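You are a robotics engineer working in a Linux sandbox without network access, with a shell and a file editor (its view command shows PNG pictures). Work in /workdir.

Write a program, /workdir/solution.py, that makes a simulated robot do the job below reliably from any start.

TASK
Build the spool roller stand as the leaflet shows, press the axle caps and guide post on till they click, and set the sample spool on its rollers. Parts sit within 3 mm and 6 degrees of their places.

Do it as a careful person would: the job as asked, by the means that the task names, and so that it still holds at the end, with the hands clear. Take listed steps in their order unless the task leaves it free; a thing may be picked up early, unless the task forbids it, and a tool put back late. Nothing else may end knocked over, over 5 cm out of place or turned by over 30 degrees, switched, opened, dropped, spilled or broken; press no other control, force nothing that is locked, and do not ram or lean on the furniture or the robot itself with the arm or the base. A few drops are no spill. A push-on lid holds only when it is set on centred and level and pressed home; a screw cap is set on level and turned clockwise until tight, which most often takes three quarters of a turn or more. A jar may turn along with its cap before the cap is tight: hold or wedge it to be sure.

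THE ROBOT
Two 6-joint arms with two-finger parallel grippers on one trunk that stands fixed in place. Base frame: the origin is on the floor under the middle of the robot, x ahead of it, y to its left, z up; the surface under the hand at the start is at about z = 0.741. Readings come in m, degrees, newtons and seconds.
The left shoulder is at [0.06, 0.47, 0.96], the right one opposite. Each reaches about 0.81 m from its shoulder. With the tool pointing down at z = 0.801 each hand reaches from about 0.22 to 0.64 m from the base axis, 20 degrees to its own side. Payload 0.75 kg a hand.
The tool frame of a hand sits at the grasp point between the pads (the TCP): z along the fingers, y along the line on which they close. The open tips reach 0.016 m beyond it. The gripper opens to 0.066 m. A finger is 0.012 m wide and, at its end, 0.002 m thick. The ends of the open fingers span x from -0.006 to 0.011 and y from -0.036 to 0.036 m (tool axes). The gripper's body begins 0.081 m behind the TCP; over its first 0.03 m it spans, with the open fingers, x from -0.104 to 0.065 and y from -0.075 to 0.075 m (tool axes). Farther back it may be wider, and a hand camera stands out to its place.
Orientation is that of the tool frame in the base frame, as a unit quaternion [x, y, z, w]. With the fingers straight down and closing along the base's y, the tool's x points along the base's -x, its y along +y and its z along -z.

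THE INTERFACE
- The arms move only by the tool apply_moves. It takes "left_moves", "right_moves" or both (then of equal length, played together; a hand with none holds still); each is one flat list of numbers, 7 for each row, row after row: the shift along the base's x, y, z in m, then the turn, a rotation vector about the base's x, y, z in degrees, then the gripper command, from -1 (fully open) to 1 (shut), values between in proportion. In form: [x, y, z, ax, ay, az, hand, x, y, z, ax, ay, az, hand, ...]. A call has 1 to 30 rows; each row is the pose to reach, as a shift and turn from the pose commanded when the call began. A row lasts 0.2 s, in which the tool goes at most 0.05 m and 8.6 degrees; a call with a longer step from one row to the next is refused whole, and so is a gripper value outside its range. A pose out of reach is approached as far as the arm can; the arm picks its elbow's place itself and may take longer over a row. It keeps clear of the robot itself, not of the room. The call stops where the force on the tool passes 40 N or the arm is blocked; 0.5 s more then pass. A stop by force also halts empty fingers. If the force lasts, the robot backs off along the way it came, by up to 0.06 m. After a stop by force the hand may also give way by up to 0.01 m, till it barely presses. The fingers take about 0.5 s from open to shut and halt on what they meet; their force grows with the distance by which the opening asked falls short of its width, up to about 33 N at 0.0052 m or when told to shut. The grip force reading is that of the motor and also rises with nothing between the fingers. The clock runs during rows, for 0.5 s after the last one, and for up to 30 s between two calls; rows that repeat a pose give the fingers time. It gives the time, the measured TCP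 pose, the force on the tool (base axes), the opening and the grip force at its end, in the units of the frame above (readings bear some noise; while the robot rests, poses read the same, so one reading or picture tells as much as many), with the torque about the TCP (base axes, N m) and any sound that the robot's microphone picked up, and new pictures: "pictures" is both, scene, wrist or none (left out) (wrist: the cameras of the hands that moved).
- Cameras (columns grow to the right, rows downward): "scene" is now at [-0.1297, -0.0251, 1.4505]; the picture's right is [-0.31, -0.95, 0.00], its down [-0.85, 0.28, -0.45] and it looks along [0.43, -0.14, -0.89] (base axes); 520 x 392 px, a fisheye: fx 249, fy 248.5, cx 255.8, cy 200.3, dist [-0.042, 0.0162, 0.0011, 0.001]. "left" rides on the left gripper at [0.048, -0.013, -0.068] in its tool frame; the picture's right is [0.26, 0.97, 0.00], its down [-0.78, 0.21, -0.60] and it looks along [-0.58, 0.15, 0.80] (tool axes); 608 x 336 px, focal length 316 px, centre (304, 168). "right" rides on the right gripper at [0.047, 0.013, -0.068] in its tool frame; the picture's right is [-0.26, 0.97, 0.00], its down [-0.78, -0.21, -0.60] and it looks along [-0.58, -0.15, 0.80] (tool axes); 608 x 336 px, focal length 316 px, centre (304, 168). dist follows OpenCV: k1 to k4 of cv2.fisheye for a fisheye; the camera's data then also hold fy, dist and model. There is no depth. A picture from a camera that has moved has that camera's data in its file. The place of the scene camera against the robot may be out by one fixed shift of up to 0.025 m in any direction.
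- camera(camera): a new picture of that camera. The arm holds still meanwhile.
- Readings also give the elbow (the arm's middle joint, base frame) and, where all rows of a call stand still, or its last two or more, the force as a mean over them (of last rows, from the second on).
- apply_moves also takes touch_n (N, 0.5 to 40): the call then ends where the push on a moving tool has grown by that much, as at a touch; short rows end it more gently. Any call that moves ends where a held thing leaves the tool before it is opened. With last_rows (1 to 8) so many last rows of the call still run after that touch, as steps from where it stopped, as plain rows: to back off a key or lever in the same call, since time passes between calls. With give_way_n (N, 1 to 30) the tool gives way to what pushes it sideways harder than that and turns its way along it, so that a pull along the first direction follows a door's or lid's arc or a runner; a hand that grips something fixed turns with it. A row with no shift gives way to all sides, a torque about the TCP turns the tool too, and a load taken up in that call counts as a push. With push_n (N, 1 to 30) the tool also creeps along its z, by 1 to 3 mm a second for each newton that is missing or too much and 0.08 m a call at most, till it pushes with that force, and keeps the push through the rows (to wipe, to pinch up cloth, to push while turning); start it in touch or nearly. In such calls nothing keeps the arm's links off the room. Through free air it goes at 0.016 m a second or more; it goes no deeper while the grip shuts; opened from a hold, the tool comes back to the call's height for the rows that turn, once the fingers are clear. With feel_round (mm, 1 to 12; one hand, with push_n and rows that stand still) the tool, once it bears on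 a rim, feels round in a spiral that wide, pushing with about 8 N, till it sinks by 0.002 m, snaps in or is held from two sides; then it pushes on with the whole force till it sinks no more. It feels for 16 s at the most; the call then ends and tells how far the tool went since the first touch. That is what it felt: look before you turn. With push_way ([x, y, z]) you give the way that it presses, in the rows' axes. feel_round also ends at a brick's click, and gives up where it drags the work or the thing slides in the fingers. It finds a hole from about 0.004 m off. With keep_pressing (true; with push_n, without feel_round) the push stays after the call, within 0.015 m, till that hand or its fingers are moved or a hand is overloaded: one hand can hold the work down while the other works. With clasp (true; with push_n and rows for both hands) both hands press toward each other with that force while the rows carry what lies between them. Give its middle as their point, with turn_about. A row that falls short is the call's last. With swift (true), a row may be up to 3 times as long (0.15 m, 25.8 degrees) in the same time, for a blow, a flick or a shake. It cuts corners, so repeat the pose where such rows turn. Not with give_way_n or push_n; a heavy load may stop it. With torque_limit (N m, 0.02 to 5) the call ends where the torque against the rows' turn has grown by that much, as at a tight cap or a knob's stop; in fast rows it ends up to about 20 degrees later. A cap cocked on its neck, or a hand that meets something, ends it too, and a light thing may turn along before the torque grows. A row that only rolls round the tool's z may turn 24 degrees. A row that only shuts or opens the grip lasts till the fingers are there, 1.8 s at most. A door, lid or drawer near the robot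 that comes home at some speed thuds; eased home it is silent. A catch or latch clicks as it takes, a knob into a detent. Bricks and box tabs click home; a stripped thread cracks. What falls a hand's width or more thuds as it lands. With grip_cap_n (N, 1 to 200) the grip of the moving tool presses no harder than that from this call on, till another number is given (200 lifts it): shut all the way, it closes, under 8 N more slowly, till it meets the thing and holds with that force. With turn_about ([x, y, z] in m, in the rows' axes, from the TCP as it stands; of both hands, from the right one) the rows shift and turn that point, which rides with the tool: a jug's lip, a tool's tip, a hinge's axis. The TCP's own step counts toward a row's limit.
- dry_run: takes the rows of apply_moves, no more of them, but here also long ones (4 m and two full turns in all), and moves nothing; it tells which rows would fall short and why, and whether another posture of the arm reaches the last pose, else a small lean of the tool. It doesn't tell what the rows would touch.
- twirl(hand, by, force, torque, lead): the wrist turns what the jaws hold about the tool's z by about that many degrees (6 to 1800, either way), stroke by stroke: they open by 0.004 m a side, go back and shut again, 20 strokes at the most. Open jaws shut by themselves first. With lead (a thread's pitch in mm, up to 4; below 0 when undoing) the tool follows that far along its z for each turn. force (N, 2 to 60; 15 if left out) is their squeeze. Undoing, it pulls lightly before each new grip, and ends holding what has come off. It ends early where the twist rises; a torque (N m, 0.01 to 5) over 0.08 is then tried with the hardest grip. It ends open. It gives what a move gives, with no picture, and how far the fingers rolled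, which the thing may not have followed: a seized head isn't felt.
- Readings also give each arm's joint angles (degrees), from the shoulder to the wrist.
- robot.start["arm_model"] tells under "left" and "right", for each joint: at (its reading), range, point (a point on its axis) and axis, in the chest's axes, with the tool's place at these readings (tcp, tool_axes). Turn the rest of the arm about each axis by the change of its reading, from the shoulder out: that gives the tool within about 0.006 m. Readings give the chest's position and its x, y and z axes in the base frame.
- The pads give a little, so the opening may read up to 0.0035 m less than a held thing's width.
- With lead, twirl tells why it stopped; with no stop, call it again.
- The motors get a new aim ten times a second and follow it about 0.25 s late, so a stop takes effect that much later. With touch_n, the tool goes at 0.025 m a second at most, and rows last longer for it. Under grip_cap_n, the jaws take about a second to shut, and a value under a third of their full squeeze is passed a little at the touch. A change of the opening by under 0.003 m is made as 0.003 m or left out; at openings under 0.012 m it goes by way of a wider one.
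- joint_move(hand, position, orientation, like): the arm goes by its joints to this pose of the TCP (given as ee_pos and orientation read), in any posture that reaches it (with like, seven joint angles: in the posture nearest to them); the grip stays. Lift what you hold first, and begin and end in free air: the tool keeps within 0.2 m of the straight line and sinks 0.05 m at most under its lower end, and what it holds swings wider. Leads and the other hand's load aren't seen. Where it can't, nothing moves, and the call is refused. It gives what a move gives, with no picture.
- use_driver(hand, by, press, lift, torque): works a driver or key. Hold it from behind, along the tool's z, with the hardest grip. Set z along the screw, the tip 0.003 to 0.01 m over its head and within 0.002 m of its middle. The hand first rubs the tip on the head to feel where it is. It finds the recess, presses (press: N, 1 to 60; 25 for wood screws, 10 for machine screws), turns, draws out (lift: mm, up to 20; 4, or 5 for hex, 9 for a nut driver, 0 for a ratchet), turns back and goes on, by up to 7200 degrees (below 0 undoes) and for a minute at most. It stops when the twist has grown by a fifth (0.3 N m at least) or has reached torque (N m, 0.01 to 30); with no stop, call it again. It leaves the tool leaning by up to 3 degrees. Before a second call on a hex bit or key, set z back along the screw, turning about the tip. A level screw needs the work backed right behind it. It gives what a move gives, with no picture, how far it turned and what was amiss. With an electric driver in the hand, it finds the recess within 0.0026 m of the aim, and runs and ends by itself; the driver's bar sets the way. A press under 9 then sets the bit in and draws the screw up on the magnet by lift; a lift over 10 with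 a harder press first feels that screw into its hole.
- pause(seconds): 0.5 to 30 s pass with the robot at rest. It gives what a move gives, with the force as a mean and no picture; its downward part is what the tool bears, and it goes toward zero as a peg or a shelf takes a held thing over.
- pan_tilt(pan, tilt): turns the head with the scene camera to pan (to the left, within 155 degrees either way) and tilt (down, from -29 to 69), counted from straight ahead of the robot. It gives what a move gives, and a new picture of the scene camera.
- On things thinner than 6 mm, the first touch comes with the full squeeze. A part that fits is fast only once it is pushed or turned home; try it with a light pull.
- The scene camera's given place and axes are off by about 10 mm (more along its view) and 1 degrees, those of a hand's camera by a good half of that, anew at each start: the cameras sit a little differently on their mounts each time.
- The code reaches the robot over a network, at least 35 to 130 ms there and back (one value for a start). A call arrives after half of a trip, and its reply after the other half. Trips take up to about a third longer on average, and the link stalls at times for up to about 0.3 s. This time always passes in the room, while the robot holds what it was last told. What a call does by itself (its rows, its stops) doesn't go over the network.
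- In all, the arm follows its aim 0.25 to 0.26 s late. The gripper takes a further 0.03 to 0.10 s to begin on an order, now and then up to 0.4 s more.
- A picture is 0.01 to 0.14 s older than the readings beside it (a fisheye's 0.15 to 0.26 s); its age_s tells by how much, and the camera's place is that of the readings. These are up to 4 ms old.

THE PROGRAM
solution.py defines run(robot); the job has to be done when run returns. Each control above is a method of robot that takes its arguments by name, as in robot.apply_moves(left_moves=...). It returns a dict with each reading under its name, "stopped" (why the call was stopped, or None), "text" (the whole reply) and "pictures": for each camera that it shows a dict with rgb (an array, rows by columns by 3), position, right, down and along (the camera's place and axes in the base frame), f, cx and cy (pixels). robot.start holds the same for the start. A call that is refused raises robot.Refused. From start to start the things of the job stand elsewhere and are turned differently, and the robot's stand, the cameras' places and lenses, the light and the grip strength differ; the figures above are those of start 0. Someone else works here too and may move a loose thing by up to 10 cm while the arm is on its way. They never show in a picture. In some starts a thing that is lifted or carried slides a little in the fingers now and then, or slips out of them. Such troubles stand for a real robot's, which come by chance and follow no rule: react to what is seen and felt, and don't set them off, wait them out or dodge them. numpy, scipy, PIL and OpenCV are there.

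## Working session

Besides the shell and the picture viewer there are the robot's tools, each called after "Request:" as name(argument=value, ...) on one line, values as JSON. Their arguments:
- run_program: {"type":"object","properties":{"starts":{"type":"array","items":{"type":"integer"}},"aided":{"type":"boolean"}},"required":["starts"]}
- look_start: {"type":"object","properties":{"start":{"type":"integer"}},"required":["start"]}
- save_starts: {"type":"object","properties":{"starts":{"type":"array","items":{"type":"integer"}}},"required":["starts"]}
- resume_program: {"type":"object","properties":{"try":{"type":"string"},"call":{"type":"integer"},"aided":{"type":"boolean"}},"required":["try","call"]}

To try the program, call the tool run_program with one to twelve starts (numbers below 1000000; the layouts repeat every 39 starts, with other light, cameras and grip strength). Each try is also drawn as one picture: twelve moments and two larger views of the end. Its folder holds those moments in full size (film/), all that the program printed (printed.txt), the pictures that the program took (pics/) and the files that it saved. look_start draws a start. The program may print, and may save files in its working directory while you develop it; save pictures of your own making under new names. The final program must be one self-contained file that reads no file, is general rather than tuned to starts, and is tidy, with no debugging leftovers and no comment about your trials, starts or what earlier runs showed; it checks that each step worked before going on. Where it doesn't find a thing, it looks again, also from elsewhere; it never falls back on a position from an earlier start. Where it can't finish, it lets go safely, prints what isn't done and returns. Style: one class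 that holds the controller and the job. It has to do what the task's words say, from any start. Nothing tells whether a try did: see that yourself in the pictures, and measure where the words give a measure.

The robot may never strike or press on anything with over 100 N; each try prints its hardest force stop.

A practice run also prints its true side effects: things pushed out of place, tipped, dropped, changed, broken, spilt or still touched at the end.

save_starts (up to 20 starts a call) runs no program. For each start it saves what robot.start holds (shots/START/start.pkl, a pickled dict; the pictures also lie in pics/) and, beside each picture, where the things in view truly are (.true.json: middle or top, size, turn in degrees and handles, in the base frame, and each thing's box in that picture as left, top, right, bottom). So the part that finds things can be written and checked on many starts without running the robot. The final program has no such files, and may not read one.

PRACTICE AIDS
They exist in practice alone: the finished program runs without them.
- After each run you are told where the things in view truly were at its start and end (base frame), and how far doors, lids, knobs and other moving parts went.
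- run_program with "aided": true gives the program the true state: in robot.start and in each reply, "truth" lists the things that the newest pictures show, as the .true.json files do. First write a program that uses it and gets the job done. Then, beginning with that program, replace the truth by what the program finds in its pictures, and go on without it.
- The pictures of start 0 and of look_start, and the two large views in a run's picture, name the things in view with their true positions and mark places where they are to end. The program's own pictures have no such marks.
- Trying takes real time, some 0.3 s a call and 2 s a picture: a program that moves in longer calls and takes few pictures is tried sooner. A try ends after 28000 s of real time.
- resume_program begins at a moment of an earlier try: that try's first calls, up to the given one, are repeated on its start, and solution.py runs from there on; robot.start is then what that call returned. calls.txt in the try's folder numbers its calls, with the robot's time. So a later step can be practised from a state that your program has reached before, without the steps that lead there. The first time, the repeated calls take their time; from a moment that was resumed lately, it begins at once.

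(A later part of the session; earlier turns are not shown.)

View /workdir/v/a.png

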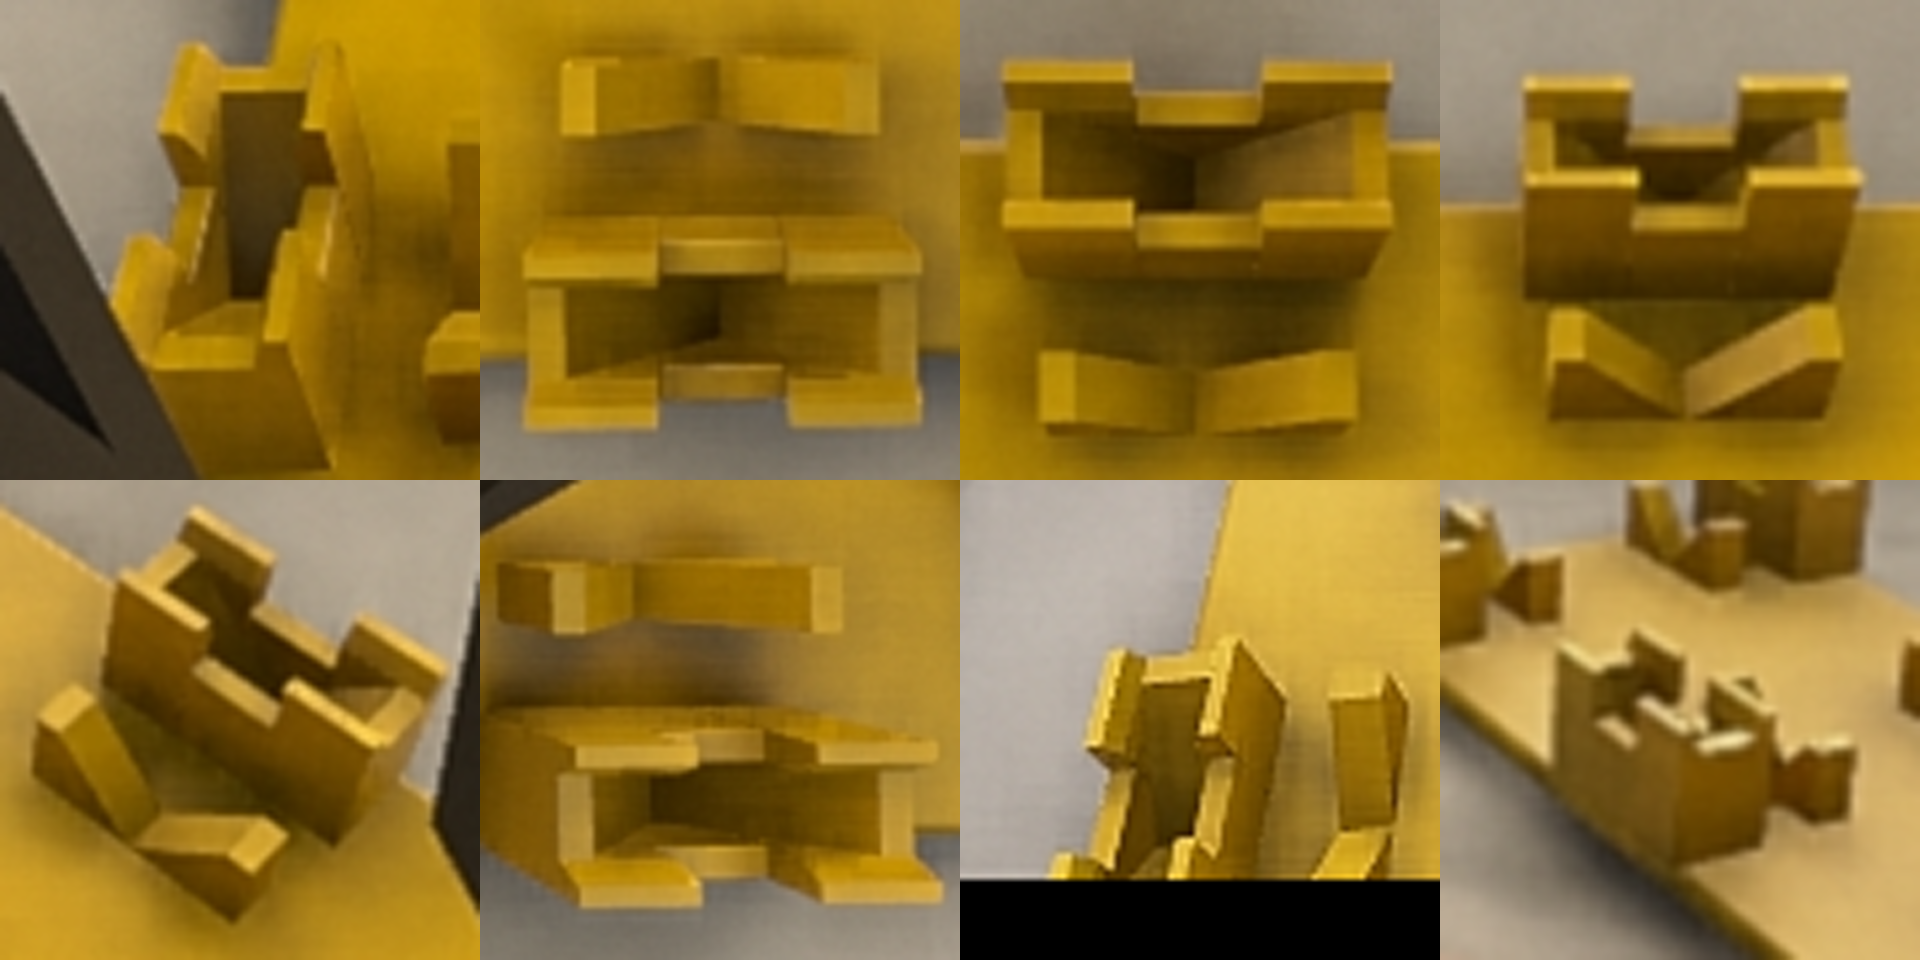

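```bash
mkdir -p /workdir/src && cd /workdir && cat > tools/vis0.py <<'E'
import numpy as np, cv2, pickle, json
from scipy.spatial import ConvexHull
from scipy.spatial.transform import Rotation as Rot
np.set_printoptions(precision=4,suppress=True,linewidth=200)
def pose(p=(0,0,0),r=(0,0,0)):
    T=np.eye(4); T[:3,:3]=Rot.from_rotvec(r,degrees=True).as_matrix(); T[:3,3]=p; return T
inv=np.linalg.inv
def app(T,P): return np.asarray(P)@T[:3,:3].T+T[:3,3]
def vec(T): return np.r_[T[:3,3]*1000,Rot.from_matrix(T[:3,:3]).as_rotvec(degrees=True)]
def campose(p):
    T=np.eye(4); T[:3,:3]=Rot.from_matrix(np.array([p['right'],p['down'],p['along']]).T).as_matrix(); T[:3,3]=p['position']; return T
def prism(axis,lo,hi,outline):
    return np.array([np.insert(np.array(q,float),axis,a) for a in (lo,hi) for q in outline])
def box(x0,x1,y0,y1,z0,z1): return prism(0,x0,x1,[(y0,z0),(y1,z0),(y1,z1),(y0,z1)])
def ngon(r,n=36,c=(0,0),ph=0):
    a=np.arange(n)*2*np.pi/n+ph; return np.c_[c[0]+r*np.cos(a),c[1]+r*np.sin(a)]
def shape(solids,step=1.5,like=None):
    """solids: prisms (two rings of n points, mm)"""
    planes=[];E=[]
    for V in solids:
        V=V/1000; n=len(V)//2; c=V.mean(0)
        faces=[(i,(i+1)%n,(i+1)%n+n) for i in range(n)]+[(0,n//3,2*n//3),(n,n+n//3,n+2*n//3)]
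        F=[]
        for a,b,d in faces:
            m=np.cross(V[b]-V[a],V[d]-V[a]); m/=np.linalg.norm(m)
            if m@(V[a]-c)<0: m=-m
            F.append(np.r_[m,-m@V[a]])
        planes.append(np.array(F))
        for i in range(n):
            j=(i+1)%n
            E+=[(V[i],V[i+n],F[i],F[i-1 if i else n-1]),(V[i],V[j],F[i],F[n]),(V[i+n],V[j+n],F[i],F[n+1])]
    cnt=like['cnt'] if like else [max(1,int(np.linalg.norm(b-a)*1000/step)) for a,b,_,_ in E]
    rows=np.array([np.r_[a+(b-a)*(k+.5)/m,(b-a)/np.linalg.norm(b-a),f[:3],g[:3]] for (a,b,f,g),m in zip(E,cnt) for k in range(m)])
    S=dict(planes=np.vstack(planes),starts=np.cumsum([0]+[len(p) for p in planes[:-1]]),cnt=cnt,solids=[v/1000 for v in solids])
    if like: keep=like['keep']
    else:
        P,n1,n2=rows[:,:3],rows[:,6:9],rows[:,9:]
        keep=np.ones(len(P),bool)
        for a,b in ((n1,n2),(n2,n1)):
            t=b-a*(a*b).sum(1)[:,None]; t/=np.linalg.norm(t,axis=1)[:,None]
            Q=P+1e-4*t-1e-6*a
            keep&=np.maximum.reduceat(Q@S['planes'][:,:3].T+S['planes'][:,3],S['starts'],axis=1).min(1)>0
    rows=rows[keep]
    S.update(keep=keep,P=rows[:,:3],D=rows[:,3:6],n1=rows[:,6:9],n2=rows[:,9:])
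    return S
def cast(S,eye,P):
    """fraction of the way from eye to P at which the ray first enters the shape"""
    pl=S['planes'].astype(np.float32)
    den=(P-eye).astype(np.float32)@pl[:,:3].T; den[den==0]=1e-12
    t=(-(pl[:,:3]@eye+pl[:,3]+2e-5)).astype(np.float32)/den
    a=np.maximum.reduceat(np.where(den<0,t,0),S['starts'],axis=1); b=np.minimum.reduceat(np.where(den>0,t,np.inf),S['starts'],axis=1)
    return np.where(a<b,a,np.inf).min(1)
F=315.5; C0=np.array([303.5,167.5])
def proj(Q,f=F): return Q[...,:2]/Q[...,2:]*f+C0
def visible(S,T):
    eye=inv(T)[:3,3]; v=eye-S['P']; dist=np.linalg.norm(v,axis=1); v=v/dist[:,None]
    a,b=(v*S['n1']).sum(1),(v*S['n2']).sum(1)
    sil=a*b<0; cre=(a>0.15)&(b>0.15)&((S['n1']*S['n2']).sum(1)<0.9)
    Q=app(T,S['P']); uv=proj(Q)
    i=np.flatnonzero((sil|cre)&(Q[:,2]>0.01)&(uv>3).all(1)&(uv<[604,332]).all(1))
    i=i[cast(S,eye,S['P'][i])>0.995]
    out=np.cross(v[i],S['D'][i]); out/=np.linalg.norm(out,axis=1)[:,None]; out*=np.sign((out*(S['n1'][i]+S['n2'][i])).sum(1))[:,None]
    outer=sil[i]&np.isinf(cast(S,eye,S['P'][i]+out*dist[i,None]*1/F))&np.isinf(cast(S,eye,S['P'][i]+out*dist[i,None]*3.5/F))
    n=(out@T[:3,:3].T)[:,:2]; n/=np.linalg.norm(n,axis=1)[:,None]
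    return i,uv[i],n,outer
def profile(img,uv,n,R,st=0.5):
    s=np.arange(-R-1,R+1.01,st)
    g=(uv[:,None]+n[:,None]*s[None,:,None]).astype(np.float32)
    return s,cv2.remap(img,g[...,0],g[...,1],cv2.INTER_CUBIC,borderMode=cv2.BORDER_REPLICATE)
def peak(s,g,R):
    """g: edge strength along s"""
    k=np.argmax((g*np.exp(-0.5*(s/R)**2))[:,1:-1]*((g[:,1:-1]>=g[:,:-2])&(g[:,1:-1]>=g[:,2:])),1)+1; r=np.arange(len(g))
    a,b,c=g[r,k-1],g[r,k],g[r,k+1]
    return s[k]+(s[1]-s[0])*np.clip(0.5*(a-c)/(a-2*b+c-1e-9),-1,1),np.where((b>=a)&(b>=c),b,0)
def draw(rgb,items,sc=3,crop=None):
    im=cv2.resize(rgb[...,::-1].astype(np.uint8),None,fx=sc,fy=sc,interpolation=cv2.INTER_CUBIC)
    for uv,col in items:
        for q in uv: cv2.circle(im,tuple(np.round(((q+.5)*sc-.5)*8).astype(int)),6,col,-1,cv2.LINE_AA,3)
    if crop: im=im[int(crop[1]*sc):int(crop[3]*sc),int(crop[0]*sc):int(crop[2]*sc)]
    return im
def mont(ims,cols,f='/workdir/v/a.png'):
    H=max(i.shape[0] for i in ims);W=max(i.shape[1] for i in ims)
    ims=[cv2.copyMakeBorder(i,0,H-i.shape[0],0,W-i.shape[1],0) for i in ims]
    while len(ims)%cols: ims.append(ims[0]*0)
    cv2.imwrite(f,np.vstack([np.hstack(ims[i:i+cols]) for i in range(0,len(ims),cols)]))
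E
cat > tools/fitbase.py <<'E'
import sys; sys.path.insert(0,'/workdir/tools')
from vis0 import *
par=dict(t=3.,y1=-20.,y2=64.,px=36.,pl=15.,wi=4.,wo=6.5,wt=5.2,hc=21.,H=25.,nw=5.,nh=17.,eh=21.,el=12.5,vz=7.,cx=17.,cw=2.5,cl=14.,ch=14.,ce=11.,sy=-66.,so=9.3,si=6.3,sc=7.3,sh=15.,sd=13.,W=43.,L=80.,bev=0.7,f=315.5)
def solids(p):
    g=type('p',(),p); b=g.bev
    S=[np.vstack([box(-g.W,g.W,-g.L,g.L,0,1)[[0,1,5,4]]+[0,0,b],box(-g.W,g.W,-g.L,g.L,0,1)[[0,1,5,4]]+[0,0,g.t-b]])]
    for y in (g.y1,g.y2):
        for sx in (1,-1):
            for sy in (1,-1):
                o=[sx*g.px,y,0]
                for sw in (1,-1):
                    S.append(prism(1,sy*g.nw,sy*g.pl,[(sw*g.wi,1),(sw*g.wo,1),(sw*g.wo,g.H),(sw*g.wt,g.H),(sw*g.wi,g.hc)])+o)
                S.append(box(sy*g.wi,sy*g.wo,-g.nw,g.nw,1,g.nh)+o)
                S.append(prism(0,-g.wi,g.wi,[(0,1),(sy*g.pl,1),(sy*g.pl,g.eh),(sy*g.el,g.eh),(0,g.vz)])+o)
                S.append(prism(0,-g.cw,g.cw,[(0,1),(sy*g.cl,1),(sy*g.cl,g.ch),(sy*g.ce,g.ch),(0,3.2)])+[sx*g.cx,y,0])
    for s in (1,-1):
        w=[(s*g.si,1),(s*g.so,1),(s*g.so,g.sh),(s*g.sc,g.sh),(s*g.si,g.sd)]
        S+=[prism(a,-g.so,g.so,w)+[0,g.sy,0] for a in (0,1)]
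    return S
def meas(S,T,rgb,R,inner,f=F):
    i,uv,n,outer=visible(S,T); uv=proj(app(T,S['P'][i]),f)
    s,pr=profile(rgb,uv,n,R)
    y=(pr[...,0]+pr[...,1])/2-1.15*pr[...,2]
    go=y[:,:-2]-y[:,2:]; l=pr@[0.4,0.5,0.1]; gi=np.abs(l[:,:-2]-l[:,2:])
    d,st=peak(s[1:-1],np.where(outer[:,None],go,gi),R)
    ok=np.where(outer,(st>8)&(l[:,-1]>75),(st>4)&inner&(y.min(1)>20))
    return i[ok],(uv+n*d[:,None])[ok],n[ok],outer[ok]
def step(T,x): return T@pose(x[:3]/1000,x[3:])
def fit(S,T,rgb,sched=((25,0),(20,0),(12,0),(8,0),(4,0),(3,0))):
    for R,inner in sched:
        i,q,n,o=meas(S,T,rgb,R,bool(inner))
        for it in range(4):
            res=lambda T:((proj(app(T,S['P'][i]))-q)*n).sum(1)
            r=res(T); J=np.array([(res(step(T,np.eye(6)[k]*.01))-r)/.01 for k in range(6)]).T
            w=1/(1+(r/(R/4))**2)
            T=step(T,-np.linalg.solve(J.T@(J*w[:,None])+np.eye(6)*R,J.T@(w*r)))
    return T
if __name__=='__main__':
    log=pickle.load(open('runs/008_start176/log.pkl','rb'))
    B=pose([0.472,-0.408,0.7303],[0,0,-84])
    S=shape(solids(par)); print(len(S['P']))
    pics=[l[2]['pictures']['right'] for l in log]; ims=[p['rgb'].astype(np.float32) for p in pics]
    Ts=[fit(S,inv(campose(p))@B,im) for p,im in zip(pics,ims)]
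    for rnd,R in enumerate((4,4,3,3,2,2,1.5,1.5,1.5)):
        keys=[k for k in par if k not in ('L','t','vz')+(('f','bev','W') if rnd<3 else ())]
        S=shape(solids(par)); M=[meas(S,T,im,R,True,par['f']) for T,im in zip(Ts,ims)]
        for it in range(3):
            S1=shape(solids(par),like=S)
            def res(S,Ts,f): return np.concatenate([((proj(app(T,S['P'][i]),f)-q)*n).sum(1) for T,(i,q,n,o) in zip(Ts,M)])
            r=res(S1,Ts,par['f']); J=[]
            for k in keys:
                p=dict(par); p[k]+=.01; J.append((res(shape(solids(p),like=S),Ts,p['f'])-r)/.01)
            idx=np.concatenate([[j]*len(m[0]) for j,m in enumerate(M)])
            Jp=[(res(S1,[step(T,np.eye(6)[k]*.01) for T in Ts],par['f'])-r)/.01 for k in range(6)]
            J+=[Jp[k]*(idx==j) for j in range(len(Ts)) for k in range(6)]
            J=np.array(J).T; w=1/(1+(r/(R/4))**2)
            x=-np.linalg.solve(J.T@(J*w[:,None])+np.eye(J.shape[1])*.3,J.T@(w*r))
            for k,d in zip(keys,x): par[k]+=d
            Ts=[step(T,d) for T,d in zip(Ts,x[len(keys):].reshape(-1,6))]
        print(R,len(r),np.median(abs(r)))
    print({k:round(float(v),2) for k,v in par.items()})
    for p,T,l in zip(pics,Ts,log):
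        Ct=B@inv(T); Cr=campose(p)
        print(np.round(np.r_[(Ct-Cr)[:3,3]*1000,vec(Ct@inv(Cr))[3:]],1),np.round(vec(inv(Cr)@Ct),1),l[3]['right_joint angles'])
    out=[]
    for j in (2,11,12,3):
        i,uv,n,o=visible(S,Ts[j]); uv=proj(app(Ts[j],S['P'][i]),par['f']); out.append(draw(ims[j],[(uv[o],(255,0,0)),(uv[~o],(0,0,255))],3,(150,30,450,280)))
    mont(out,2)
E
time python3 tools/fitbase.py
```

```text
2088
4 12806 0.6158533571681433
4 13786 0.3962601759730595
3 14233 0.2564222422209131
3 14792 0.21094731752638873
2 14947 0.19051202126201988
2 15383 0.19012710469535468
1.5 15402 0.18483909225881368
1.5 15475 0.18318107403413492
1.5 15472 0.1829127907729582
{'t': 3.0, 'y1': -20.1, 'y2': 60.27, 'px': 36.13, 'pl': 16.33, 'wi': 3.92, 'wo': 6.97, 'wt': 5.25, 'hc': 19.53, 'H': 22.54, 'nw': 5.54, 'nh': 15.41, 'eh': 19.33, 'el': 13.35, 'vz': 7.0, 'cx': 17.13, 'cw': 3.03, 'cl': 14.03, 'ch': 14.51, 'ce': 10.96, 'sy': -67.28, 'so': 9.57, 'si': 6.26, 'sc': 7.48, 'sh': 15.54, 'sd': 14.02, 'W': 42.82, 'L': 80.0, 'bev': 0.66, 'f': 314.45}
[ 5.1  1.9  7.7 -0.9  0.5 -0.9] [ 1.4  5.4 -7.6  0.6 -0.8  0.9] [8.1, 46.5, 0.0, 69.0, 1.5, 100.1, -13.0]
[ 0.   1.   7.7 -0.1  0.6 -1.1] [ 1.1  4.  -6.6  0.6 -0.6  0.9] [8.1, 22.5, 0.0, 108.6, 1.0, 55.5, -12.9]
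[ 1.2  2.3  6.8 -0.6  0.6 -1.1] [ 2.6  3.5 -5.9  0.1 -1.3  0.5] [13.4, 21.7, 0.0, 110.8, 1.6, 48.2, 37.8]
[ 3.5  1.   6.2 -0.6  0.9 -1.1] [ 3.6  2.6 -5.6 -0.5 -1.4  0.4] [12.2, 25.9, 0.0, 102.9, 7.4, 50.9, 76.6]
[ 3.5 -3.2  6.7  0.2  1.3 -0.5] [ 3.1  3.7 -6.6  0.3 -1.3  0.5] [-6.4, 29.4, 0.0, 101.3, 38.5, 63.9, 40.9]
[-2.1 -0.7  6.8  0.3  0.7 -1.2] [ 1.3  2.4 -6.6  0.2 -0.1  1.4] [3.5, 21.2, 0.0, 111.4, -0.6, 48.9, -60.8]
[-1.3 -1.5  7.1 -0.1  0.9 -1.2] [ 1.6  2.4 -6.8 -0.   0.1  1.5] [5.1, 26.0, 0.0, 102.7, -7.7, 52.3, -100.8]
[ 5.1  1.6  7.4 -0.7  0.6 -0.9] [ 1.1  5.3 -7.3  0.6 -0.7  0.9] [7.8, 41.6, 0.0, 89.1, 1.6, 84.8, -13.2]
[-2.1  1.4  7.   0.   0.7 -1.1] [ 1.7  3.1 -6.6  0.7 -0.6  0.9] [9.0, 18.3, 0.0, 128.1, 0.7, 30.0, -12.6]
[ 3.6 -2.6  6.9  0.4  1.3 -0.5] [ 3.2  3.2 -6.8  0.5 -1.2  0.5] [-8.4, 28.4, 0.0, 116.5, 43.2, 54.1, 28.7]
[ 5.   1.8  7.5 -0.7  0.5 -0.9] [ 1.4  5.2 -7.4  0.6 -0.7  0.9] [7.6, 48.0, 0.0, 76.4, 1.6, 91.5, -13.1]
[-1.9  1.1  6.9  0.1  0.6 -1.1] [ 1.3  3.1 -6.5  0.6 -0.6  0.9] [8.5, 23.3, 0.0, 118.9, 0.3, 34.7, -12.5]
[ 3.6 -2.8  6.6  0.2  1.3 -0.5] [ 3.3  3.3 -6.5  0.4 -1.3  0.5] [-6.9, 32.5, 0.0, 107.1, 41.4, 57.4, 33.8]
[-1.6  1.3  6.7  0.   0.6 -1.1] [ 1.5  3.2 -6.   0.6 -0.7  0.9] [8.1, 33.5, 0.0, 98.8, 0.2, 44.4, -12.7]
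[ 3.9 -2.7  6.3  0.   1.3 -0.5] [ 3.5  3.3 -6.2  0.1 -1.3  0.5] [-4.9, 43.5, 0.0, 85.2, 38.3, 64.8, 43.1]
[-5.   0.3  4.1  0.1  0.4 -1.2] [ 0.9  1.6 -6.2  0.4 -1.   0.7] [9.8, 6.5, 0.0, 143.3, -37.3, 2.3, 25.7]
real	0m46.393s
user	0m52.678s
sys	0m0.396s
```

View /workdir/v/a.png

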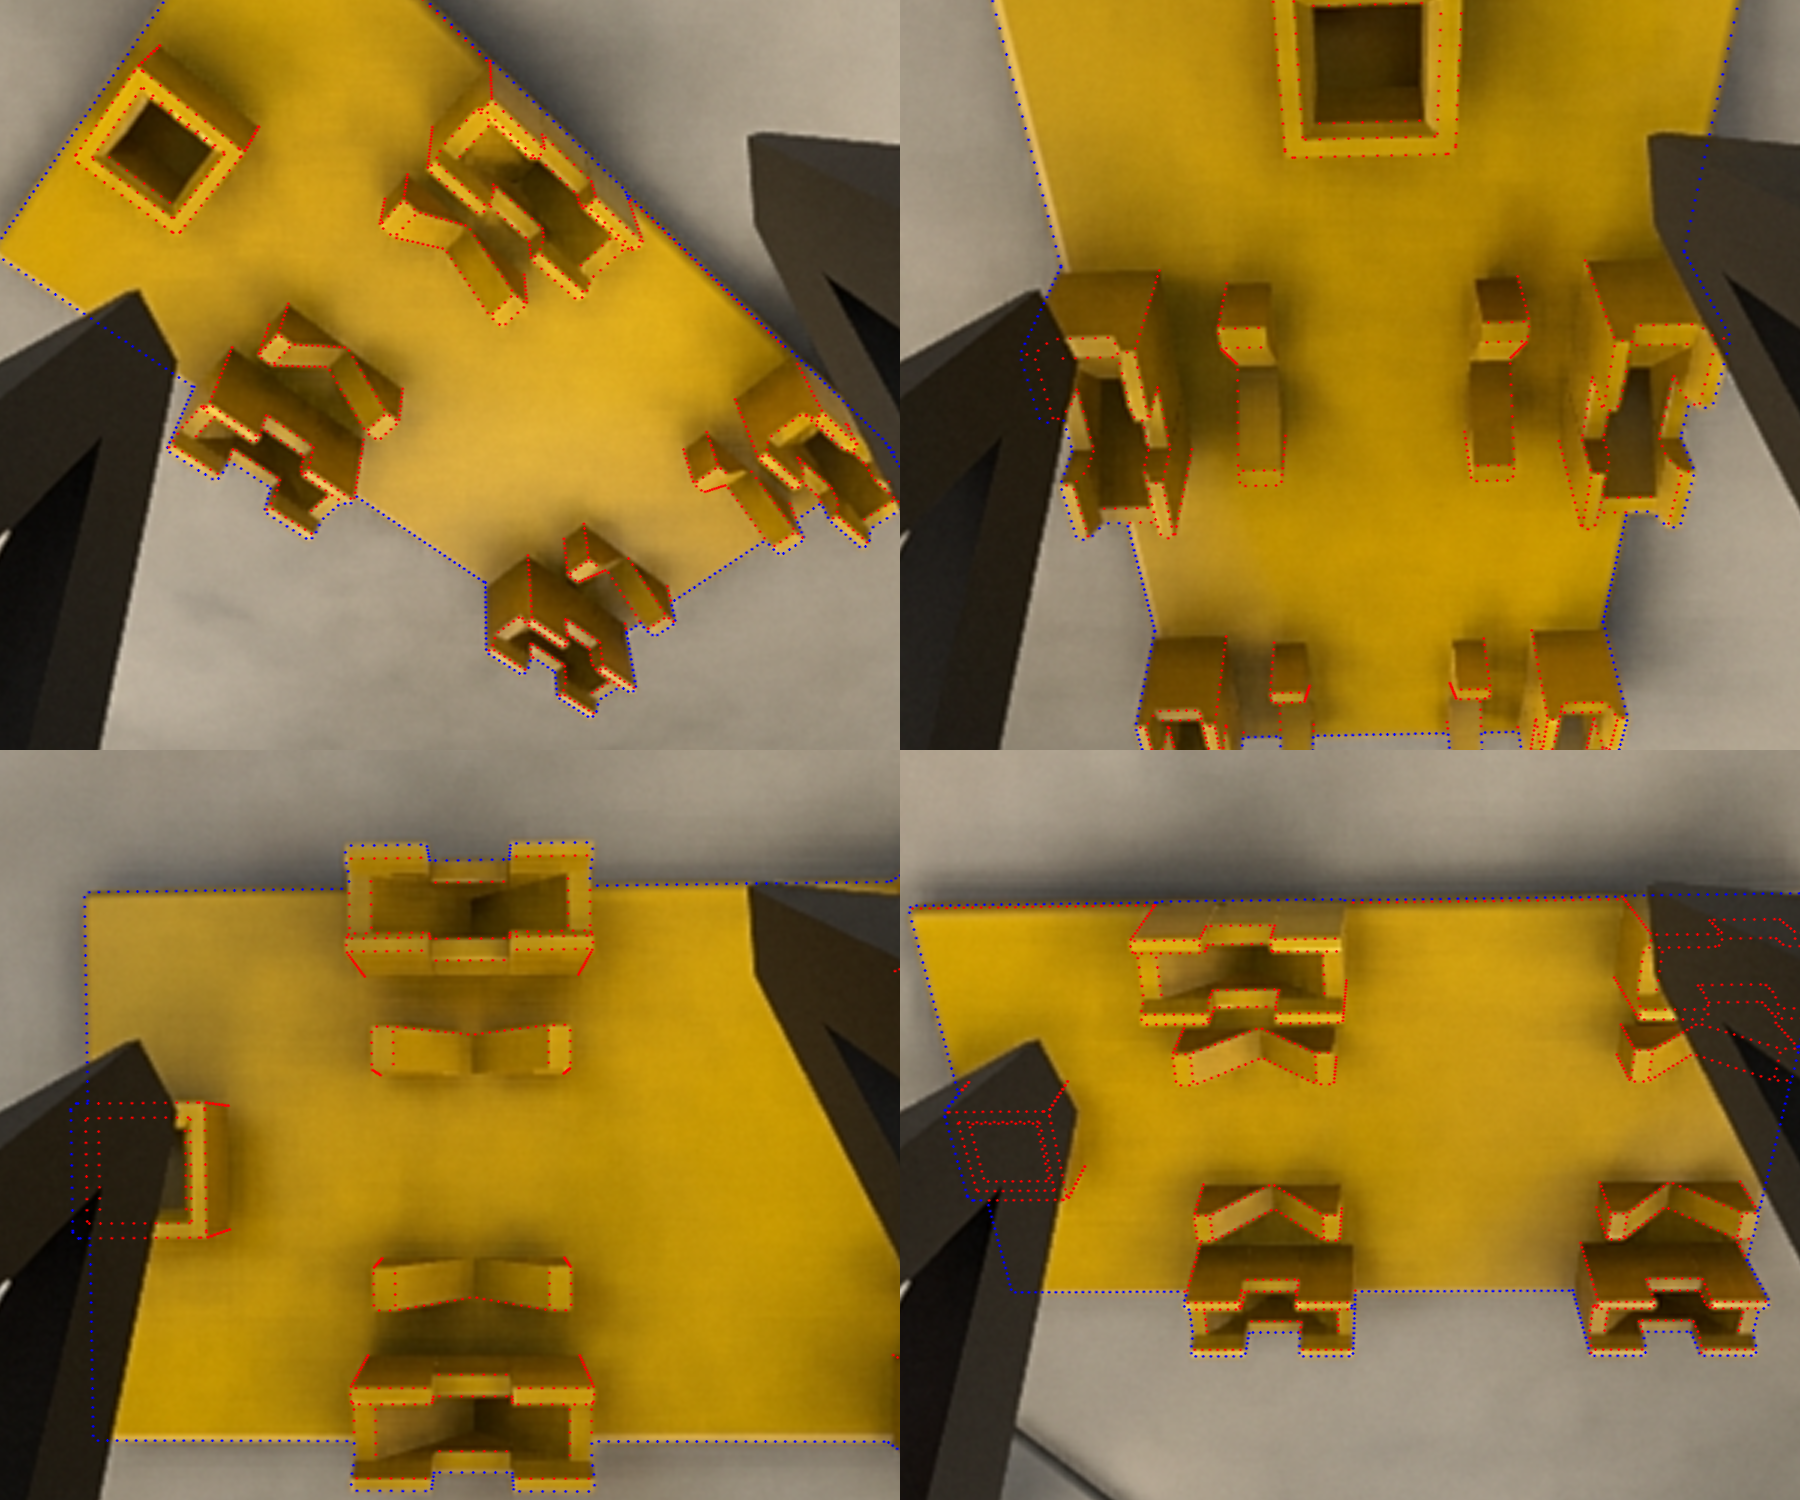

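```bash
cd /workdir && cat >> tools/exlib.py <<'E'
def ik(h,p,R):
    w=p-R.apply([0,0,0.1997])-SH[h]; a=np.arctan2(w[1],w[0]); d=np.linalg.norm(w); L1=np.hypot(.06,.3); L2=.3; o=np.arctan2(.06,.3)
    q2=np.arctan2(np.hypot(w[0],w[1]),w[2])-np.arccos(np.clip((d*d+L1*L1-L2*L2)/(2*d*L1),-1,1))-o
    q3=np.arccos(np.clip((d*d-L1*L1-L2*L2)/(2*L1*L2),-1,1))+o
    e=(Rot.from_euler('ZY',[a,q2+q3]).inv()*R).as_euler('ZYZ')
    return np.degrees([a,q2,q3,*e])
E
cat > tools/e1.py <<'E'
def run(robot):
    np.set_printoptions(precision=2)
    e=Ex(robot); h='right'
    e.go('left',[0.33,0.35,1.05],DOWN)
    P=np.array([0.40,-0.04,0.80]); R=ry(-20)*DOWN
    def rep(tag):
        c=e.cmd[h]
        print(tag,'cmd',(c[0]-P)*1000,'meas',(e.pos(h)-P)*1000,'dq',ik(h,e.pos(h),e.rot(h))-ik(h,*c),'F',e.last[h+'_contact_force'],e.last['time'])
    e.go(h,P+[0,0,0.1],R,g=1); e.go(h,P,R); rep('arrive'); print(ik(h,e.pos(h),e.rot(h)),e.last['text'])
    e.go(h,P,R,hold=3); rep('hold')
    e.go(h,P,R,hold=10); rep('hold')
    for ax in range(3):
        for d in (1,2,3,4,5,6,5,4,3,2,1,0,-1,-2,-3,-4,0):
            e.go(h,P+np.eye(3)[ax]*d/1000,R); rep('ax%d'%ax)
    e.go(h,P+[0,0,-0.06],R,v=0.005,touch_n=3); print(e.last['text']); rep('touch')
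    P=e.pos(h).copy()
    e.go(h,P,R,hold=2); rep('hold')
    for d in (2,4,6,8,10,13,16,20,10,5,0,-5,-10):
        e.go(h,P+[0,0,-d/1000],e.cmd[h][1],hold=2); rep('press')
    for g in (0.9,0.8,0.6,0.3,0,-0.5,-1):
        e.go(h,g=g); print(g,e.last[h+'_grip_width'],e.last[h+'_grip_force'],e.last['time'])
    print(e.last.keys())
E
cat tools/exlib.py tools/e1.py > solution.py
```

```text
(no output)
```

Request:
run_program(starts=[7])

```text
start 7: the program ran to its end; ended at 77 s after 78 calls; force stops 0; side effects: none; picture: runs/010_start7/film.png
truly, at the start (base frame, m): roller stand base middle [0.568, -0.018, 0.754], turned 13.0 degrees; blue bearing middle [0.368, 0.198, 0.761], turned -179.0 degrees; blue bearing middle [0.369, 0.126, 0.761], turned -179.0 degrees; blue bearing middle [0.433, 0.199, 0.761], turned -179.0 degrees; blue bearing middle [0.434, 0.127, 0.761], turned -179.0 degrees; flanged roller middle [0.503, 0.164, 0.763], turned -179.0 degrees; flanged roller middle [0.573, 0.164, 0.763], turned -179.0 degrees; steel axle middle [0.423, -0.268, 0.759], turned -2.0 degrees; steel axle middle [0.476, -0.268, 0.759], turned -2.0 degrees; small sample spool middle [0.585, -0.266, 0.815], turned 0.0 degrees; filament guide post middle [0.34, -0.236, 0.775], turned -113.0 degrees; bearing rack middle [0.473, 0.163, 0.752], turned -89.0 degrees; axle rack middle [0.531, -0.266, 0.75], turned -90.0 degrees; planet gear middle [0.562, -0.442, 0.754], turned -76.0 degrees; roller stand leaflet middle [0.808, -0.1, 0.874], turned -82.0 degrees; planet gear middle [0.643, -0.448, 0.754], turned -69.0 degrees
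truly, at the end (base frame, m): roller stand base middle [0.568, -0.018, 0.754], turned 13.0 degrees; blue bearing middle [0.368, 0.198, 0.761], turned -179.0 degrees; blue bearing middle [0.369, 0.126, 0.761], turned -179.0 degrees; blue bearing middle [0.433, 0.199, 0.761], turned -179.0 degrees; blue bearing middle [0.434, 0.127, 0.761], turned -179.0 degrees; flanged roller middle [0.503, 0.164, 0.763], turned -179.0 degrees; flanged roller middle [0.573, 0.164, 0.763], turned -179.0 degrees; steel axle middle [0.423, -0.268, 0.759], turned -2.0 degrees; steel axle middle [0.476, -0.268, 0.759], turned -2.0 degrees; small sample spool middle [0.585, -0.266, 0.815], turned 0.0 degrees; filament guide post middle [0.34, -0.236, 0.775], turned -113.0 degrees; bearing rack middle [0.473, 0.163, 0.752], turned -89.0 degrees; axle rack middle [0.531, -0.266, 0.75], turned -90.0 degrees; blue t-shirt middle [0.411, 0.577, 0.763], its own corners (two of the hem, then the upper outer ends) [[0.364, 0.548, 0.744], [0.414, 0.583, 0.743], [0.451, 0.519, 0.742], [0.355, 0.686, 0.743]], the middle of its top edge [0.452, 0.617, 0.743], 22% lying open; roller stand leaflet middle [0.808, -0.1, 0.874], turned -82.0 degrees
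.0, 1.0, 0.0], [0.0, 0.0, 1.0]]
head pan, tilt: [-27.5, 44.5]
stopped in row 4 (right hand): the force on the tool changed by as much as was asked; the commanded pose now lies on the row's line, as far along as the tool got
touch cmd [ -3.5  -5.6 -12.1] meas [ -3.5  -5.6 -12.1] dq [0. 0. 0. 0. 0. 0.] F [-0.7, -0.8, -1.2] 52.3
hold cmd [0. 0. 0.] meas [0.1 2.2 0. ] dq [ 0.11  0.37 -0.75  0.19  0.46 -0.49] F [2.5, 5.0, -2.8] 53.5
press cmd [ 0.  0. -2.] meas [0.5 3.  0. ] dq [ 0.11  0.17 -0.78  0.22  0.42 -0.54] F [2.5, 4.8, -1.6] 54.8
press cmd [ 0.  0. -4.] meas [0.6 3.3 0.1] dq [ 0.09 -0.08 -0.77  0.36  0.51 -0.81] F [-0.3, 1.1, -0.1] 56.0
press cmd [ 0.  0. -6.] meas [0.8 4.4 0.1] dq [ 0.09 -0.23 -0.91  0.56  0.57 -0.99] F [1.7, 3.3, 0.2] 57.2
press cmd [ 0.  0. -8.] meas [1.1 4.8 0.4] dq [ 0.09 -0.49 -0.89  0.56  0.63 -1.15] F [0.4, 1.6, 0.5] 58.4
press cmd [  0.   0. -10.] meas [1.8 6.  0.7] dq [ 0.12 -0.67 -0.98  0.45  0.57 -1.2 ] F [0.4, 1.9, 2.1] 59.6
press cmd [  0.   0. -13.] meas [ 1.7  6.  -1.1] dq [ 0.11 -0.96 -0.64  0.4   0.26 -1.24] F [0.6, 1.4, 2.3] 60.8
press cmd [  0.   0. -16.] meas [ 1.9  6.  -3.2] dq [ 0.1  -1.04 -0.7   0.43  0.41 -1.08] F [0.7, 2.3, 2.3] 62.1
press cmd [  0.   0. -20.] meas [ 1.9  6.2 -7.2] dq [ 0.11 -1.05 -0.68  0.45  0.37 -1.32] F [0.8, 3.3, 2.5] 63.3
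press cmd [  0.   0. -10.] meas [ 0.7  3.4 -7.7] dq [ 0.08  0.12 -0.77  0.31  0.3  -0.84] F [2.3, 4.1, -1.1] 64.5
press cmd [ 0.  0. -5.] meas [-0.4  1.7 -7.8] dq [ 0.11  0.62 -0.66  0.18  0.27 -0.51] F [3.3, 7.7, -3.2] 65.7
press cmd [0. 0. 0.] meas [-0.4  1.5 -3.9] dq [ 0.12  0.77 -0.7   0.09  0.28 -0.43] F [3.8, 6.1, -4.1] 66.9
press cmd [0. 0. 5.] meas [-1.1  0.6 -0.6] dq [ 0.11  0.91 -0.64  0.21  0.39 -0.5 ] F [2.0, 2.9, -3.4] 68.1
press cmd [ 0.  0. 10.] meas [-1.1  0.4  4.9] dq [ 0.08  0.76 -0.46  0.25  0.24 -0.53] F [1.8, 3.7, -3.5] 69.4
0.9 0.004 0.1 70.4
0.8 0.0061 0.2 71.7
0.6 0.0129 0.0 72.7
0.3 0.023 0.0 73.8
0 0.0331 0.0 74.8
-0.5 0.049 0.0 75.8
-1 0.0659 0.1 76.8
dict_keys(['stopped', 'text', 'time', 'left_ee_pos', 'left_orientation', 'left_contact_force', 'left_mean force', 'left_wrist_torque', 'left_grip_width', 'left_grip_force', 'left_joint angles', 'left_elbow', 'right_ee_pos', 'right_orientation', 'right_contact_force', 'right_mean force', 'right_wrist_torque', 'right_grip_width', 'right_grip_force', 'right_joint angles', 'right_elbow', "right joints allow a turn about the tool's z of", 'chest position', 'chest axes', 'head pan, tilt', 'pictures'])
```

```bash
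cd /workdir && cat $(ls -d runs/* | tail -1)/printed.txt | grep -v "^left\|^chest\|^head" | head -82
```

```text
arrive cmd [0. 0. 0.] meas [ 0.4 -0.8  4.6] dq [-0.07 -0.88  0.82 -0.23 -0.56 -0.08] F [0.6, 1.3, 2.3] 4.8
[ 57.65  42.27  77.71 -22.06  50.5   70.13] time: 4.8
right_ee_pos: [0.4004, -0.0408, 0.8046]
right_orientation: [-0.002, 0.984, 0.004, 0.177]
right_contact_force: [0.6, 1.3, 2.3]
right_wrist_torque: [-0.04, 0.08, -0.02]
right_grip_width: 0.0
right_grip_force: 25.9
right_joint angles: [57.6, 42.3, 0.0, 77.7, -22.0, 50.5, 70.1]
right_elbow: [0.1921, -0.262, 1.1421]
right joints allow a turn about the tool's z of: [100.0, -240.0]
hold cmd [0. 0. 0.] meas [ 0.6 -1.2  3.7] dq [-0.1  -0.91  1.1  -0.4  -0.95  0.09] F [0.9, 2.0, 2.6] 6.3
hold cmd [0. 0. 0.] meas [ 0.6 -1.2  3.7] dq [-0.1  -0.91  1.1  -0.4  -0.95  0.09] F [1.3, 2.1, 2.0] 9.1
ax0 cmd [1. 0. 0.] meas [ 0.4 -1.2  3.3] dq [ 0.04 -0.93  1.22 -0.5  -0.89  0.29] F [-1.2, -0.1, 2.2] 9.9
ax0 cmd [2. 0. 0.] meas [ 0.1 -2.   1.9] dq [ 0.13 -0.89  1.42 -0.55 -0.84  0.43] F [-1.6, -3.2, 2.3] 10.7
ax0 cmd [3. 0. 0.] meas [-0.2 -2.1  1.3] dq [ 0.21 -0.95  1.64 -0.47 -0.92  0.51] F [-2.1, -4.0, 1.9] 11.6
ax0 cmd [4. 0. 0.] meas [-0.1 -2.3  0.9] dq [ 0.31 -0.96  1.76 -0.56 -0.88  0.67] F [-2.7, -3.7, 1.7] 12.4
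ax0 cmd [5. 0. 0.] meas [-0.2 -2.6  0.1] dq [ 0.37 -0.95  1.87 -0.5  -0.83  0.71] F [-4.6, -6.9, 0.4] 13.2
ax0 cmd [6. 0. 0.] meas [ 0.9 -3.6 -0.5] dq [ 0.3  -1.03  2.16 -0.55 -1.05  0.73] F [-4.6, -7.3, 0.7] 14.0
ax0 cmd [5. 0. 0.] meas [ 0.8 -3.7 -0.5] dq [ 0.24 -0.89  1.89 -0.56 -0.81  0.73] F [-3.8, -6.8, 1.5] 14.8
ax0 cmd [4. 0. 0.] meas [ 0.8 -3.7 -0.5] dq [ 0.15 -0.79  1.7  -0.52 -0.76  0.59] F [-3.4, -4.8, 1.4] 15.6
ax0 cmd [3. 0. 0.] meas [ 0.9 -3.5 -0.5] dq [ 0.05 -0.65  1.43 -0.46 -0.67  0.44] F [-1.0, -1.3, 2.0] 16.5
ax0 cmd [2. 0. 0.] meas [ 0.9 -3.5 -0.5] dq [-0.04 -0.56  1.24 -0.42 -0.61  0.29] F [-0.3, -2.1, 1.1] 17.3
ax0 cmd [1. 0. 0.] meas [ 1.  -3.3 -0.5] dq [-0.16 -0.48  1.09 -0.33 -0.69  0.13] F [1.1, 1.4, 1.0] 18.1
ax0 cmd [0. 0. 0.] meas [ 1.  -3.3 -0.4] dq [-0.26 -0.44  0.99 -0.29 -0.74  0.23] F [0.9, 1.6, 1.4] 18.9
ax0 cmd [-1.  0.  0.] meas [ 0.8 -3.6 -1. ] dq [-0.33 -0.28  0.82 -0.33 -0.64  0.17] F [2.8, 3.4, 0.6] 19.8
ax0 cmd [-2.  0.  0.] meas [-0.1 -4.1 -1.8] dq [-0.35 -0.2   0.84 -0.38 -0.63  0.19] F [3.6, 3.2, -0.9] 20.6
ax0 cmd [-3.  0.  0.] meas [-1.8 -3.1 -1.9] dq [-0.26 -0.18  0.81 -0.34 -0.72  0.16] F [2.3, 3.6, -1.3] 21.4
ax0 cmd [-4.  0.  0.] meas [-2.5 -3.4 -2.6] dq [-0.27 -0.05  0.72 -0.41 -0.63  0.29] F [3.1, 4.2, -0.4] 22.2
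ax0 cmd [0. 0. 0.] meas [-2.6 -3.5 -2.7] dq [ 0.11 -0.44  1.51 -0.58 -0.87  0.88] F [-0.8, -1.5, 0.4] 23.0
ax1 cmd [0. 1. 0.] meas [-2.5 -4.2 -2.4] dq [ 0.02 -0.67  1.89 -0.66 -0.96  0.75] F [-4.0, -6.3, 0.3] 23.8
ax1 cmd [0. 2. 0.] meas [-2.  -3.7 -1.2] dq [-0.07 -0.74  1.72 -0.49 -0.61  0.58] F [-3.5, -7.0, 0.8] 24.6
ax1 cmd [0. 3. 0.] meas [-1.6 -2.7 -0.3] dq [-0.08 -0.87  1.82 -0.59 -0.71  0.76] F [-4.3, -7.4, 2.1] 25.4
ax1 cmd [0. 4. 0.] meas [-1.6 -2.7 -0.3] dq [-0.14 -1.02  2.12 -0.63 -0.86  0.77] F [-4.9, -7.7, 1.6] 26.2
ax1 cmd [0. 5. 0.] meas [-0.7 -1.3  0. ] dq [-0.2  -0.9   1.82 -0.57 -0.7   0.73] F [-4.2, -6.5, 1.1] 27.1
ax1 cmd [0. 6. 0.] meas [-0.3 -0.7 -0.4] dq [-0.25 -0.88  1.85 -0.58 -0.76  0.82] F [-4.9, -7.9, 1.1] 27.9
ax1 cmd [0. 5. 0.] meas [-0.3 -0.7 -0.4] dq [-0.2  -0.72  1.55 -0.55 -0.6   0.81] F [-3.8, -6.8, 1.3] 28.7
ax1 cmd [0. 4. 0.] meas [-0.3 -0.7 -0.4] dq [-0.14 -0.57  1.25 -0.52 -0.44  0.8 ] F [-3.7, -6.3, 1.2] 29.5
ax1 cmd [0. 3. 0.] meas [-0.1 -0.1 -0.3] dq [-0.05 -0.41  0.94 -0.57 -0.44  0.78] F [0.1, -0.7, 0.8] 30.4
ax1 cmd [0. 2. 0.] meas [ 0.   0.2 -0.3] dq [-0.01 -0.27  0.68 -0.48 -0.43  0.63] F [1.3, 2.5, 0.5] 31.2
ax1 cmd [0. 1. 0.] meas [-0.8 -0.7 -1.9] dq [ 0.02 -0.15  0.76 -0.38 -0.58  0.55] F [2.8, 5.1, 0.1] 32.0
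ax1 cmd [0. 0. 0.] meas [-2.  -2.3 -3.9] dq [ 0.13 -0.08  1.07 -0.56 -0.8   0.85] F [3.2, 5.6, -1.0] 32.8
ax1 cmd [ 0. -1.  0.] meas [-2.7 -3.2 -5.5] dq [ 0.21  0.17  0.89 -0.56 -0.59  0.92] F [3.3, 6.2, -1.4] 33.6
ax1 cmd [ 0. -2.  0.] meas [-2.8 -3.2 -5.9] dq [ 0.25  0.29  0.76 -0.5  -0.68  0.82] F [3.7, 6.6, -0.6] 34.5
ax1 cmd [ 0. -3.  0.] meas [-3.5 -4.  -7.1] dq [ 0.35  0.52  0.54 -0.48 -0.42  0.86] F [4.3, 6.8, -2.0] 35.3
ax1 cmd [ 0. -4.  0.] meas [-3.8 -4.9 -8.3] dq [ 0.32  0.59  0.65 -0.34 -0.68  0.7 ] F [3.9, 7.5, -2.8] 36.1
ax1 cmd [0. 0. 0.] meas [-4.1 -5.9 -8. ] dq [ 0.12 -0.04  1.82 -0.62 -0.92  0.78] F [-2.7, -4.6, -1.6] 36.9
ax2 cmd [0. 0. 1.] meas [-4.  -5.9 -7.9] dq [ 0.13  0.13  1.68 -0.68 -0.83  0.95] F [-1.3, 0.6, -1.4] 37.7
ax2 cmd [0. 0. 2.] meas [-4.3 -6.5 -7.5] dq [ 0.11  0.15  1.74 -0.61 -0.76  0.89] F [-1.9, -3.2, -1.6] 38.5
ax2 cmd [0. 0. 3.] meas [-4.3 -6.6 -7.5] dq [ 0.11  0.24  1.79 -0.65 -0.89  0.94] F [-1.4, -0.2, -1.4] 39.3
ax2 cmd [0. 0. 4.] meas [-4.3 -6.6 -7.5] dq [ 0.11  0.34  1.81 -0.69 -1.01  1.  ] F [-0.7, -0.2, -3.0] 40.1
ax2 cmd [0. 0. 5.] meas [-4.5 -6.9 -7.6] dq [ 0.09  0.46  1.8  -0.62 -0.98  0.84] F [0.2, 0.3, -2.7] 41.0
ax2 cmd [0. 0. 6.] meas [-4.9 -7.7 -7.9] dq [ 0.09  0.58  1.82 -0.59 -0.86  0.82] F [0.2, 0.0, -3.0] 41.8
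ax2 cmd [0. 0. 5.] meas [-5.  -7.8 -7.9] dq [ 0.09  0.45  1.84 -0.57 -0.77  0.78] F [0.5, 1.5, -3.7] 42.6
ax2 cmd [0. 0. 4.] meas [-4.9 -7.4 -7.9] dq [ 0.11  0.42  1.69 -0.51 -0.58  0.7 ] F [0.2, 0.7, -2.4] 43.5
ax2 cmd [0. 0. 3.] meas [-4.4 -6.7 -7.7] dq [ 0.1   0.3   1.68 -0.54 -0.73  0.71] F [0.1, -0.3, -1.7] 44.3
ax2 cmd [0. 0. 2.] meas [-4.4 -6.7 -7.7] dq [ 0.1   0.2   1.66 -0.5  -0.61  0.66] F [-0.4, 0.4, -2.4] 45.1
ax2 cmd [0. 0. 1.] meas [-4.1 -5.8 -7.6] dq [ 0.08  0.04  1.75 -0.47 -0.94  0.55] F [0.5, -0.6, -1.1] 45.9
ax2 cmd [0. 0. 0.] meas [-3.9 -5.3 -7.5] dq [ 0.09  0.02  1.55 -0.4  -0.73  0.45] F [-0.4, 1.0, -1.3] 46.8
ax2 cmd [ 0.  0. -1.] meas [-4.  -5.2 -7.6] dq [ 0.11 -0.07  1.52 -0.37 -0.61  0.41] F [-1.5, -1.6, -0.1] 47.6
ax2 cmd [ 0.  0. -2.] meas [-3.8 -4.9 -7.6] dq [ 0.09 -0.25  1.7  -0.4  -0.88  0.34] F [-1.1, -2.5, 0.1] 48.4
ax2 cmd [ 0.  0. -3.] meas [-3.4 -4.  -7.4] dq [ 0.12 -0.29  1.53 -0.43 -0.82  0.35] F [0.1, -1.6, 0.0] 49.2
ax2 cmd [ 0.  0. -4.] meas [-3.4 -3.9 -7.4] dq [ 0.12 -0.38  1.48 -0.39 -0.7   0.29] F [-2.9, -3.5, 1.4] 50.1
ax2 cmd [0. 0. 0.] meas [-3.6 -5.  -7.4] dq [ 0.13 -0.02  1.66 -0.66 -0.96  0.69] F [-2.4, -3.0, -0.5] 50.9
STOP stopped in row 4 (right hand): the force on the tool changed by as much as was asked; the commanded pose now lies on the row's line, as far along as the tool got []
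time: 52.3
right_ee_pos: [0.3965, -0.0456, 0.7879]
right_orientation: [-0.001, 0.985, -0.006, 0.173]
right_contact_force: [-0.7, -0.8, -1.2]
right_wrist_torque: [0.03, -0.04, 0.03]
right_grip_width: 0.0
right_grip_force: 25.5
right_joint angles: [57.8, 43.8, 0.0, 78.4, -22.6, 49.8, 71.1]
right_elbow: [0.1929, -0.258, 1.135]
right joints allow a turn about the tool's z of: [100.0, -240.0]
stopped in row 4 (right hand): the force on the tool changed by as much as was asked; the commanded pose now lies on the row's line, as far along as the tool got
touch cmd [ -3.5  -5.6 -12.1] meas [ -3.5  -5.6 -12.1] dq [0. 0. 0. 0. 0. 0.] F [-0.7, -0.8, -1.2] 52.3
hold cmd [0. 0. 0.] meas [0.1 2.2 0. ] dq [ 0.11  0.37 -0.75  0.19  0.46 -0.49] F [2.5, 5.0, -2.8] 53.5
press cmd [ 0.  0. -2.] meas [0.5 3.  0. ] dq [ 0.11  0.17 -0.78  0.22  0.42 -0.54] F [2.5, 4.8, -1.6] 54.8
press cmd [ 0.  0. -4.] meas [0.6 3.3 0.1] dq [ 0.09 -0.08 -0.77  0.36  0.51 -0.81] F [-0.3, 1.1, -0.1] 56.0
press cmd [ 0.  0. -6.] meas [0.8 4.4 0.1] dq [ 0.09 -0.23 -0.91  0.56  0.57 -0.99] F [1.7, 3.3, 0.2] 57.2
press cmd [ 0.  0. -8.] meas [1.1 4.8 0.4] dq [ 0.09 -0.49 -0.89  0.56  0.63 -1.15] F [0.4, 1.6, 0.5] 58.4
```

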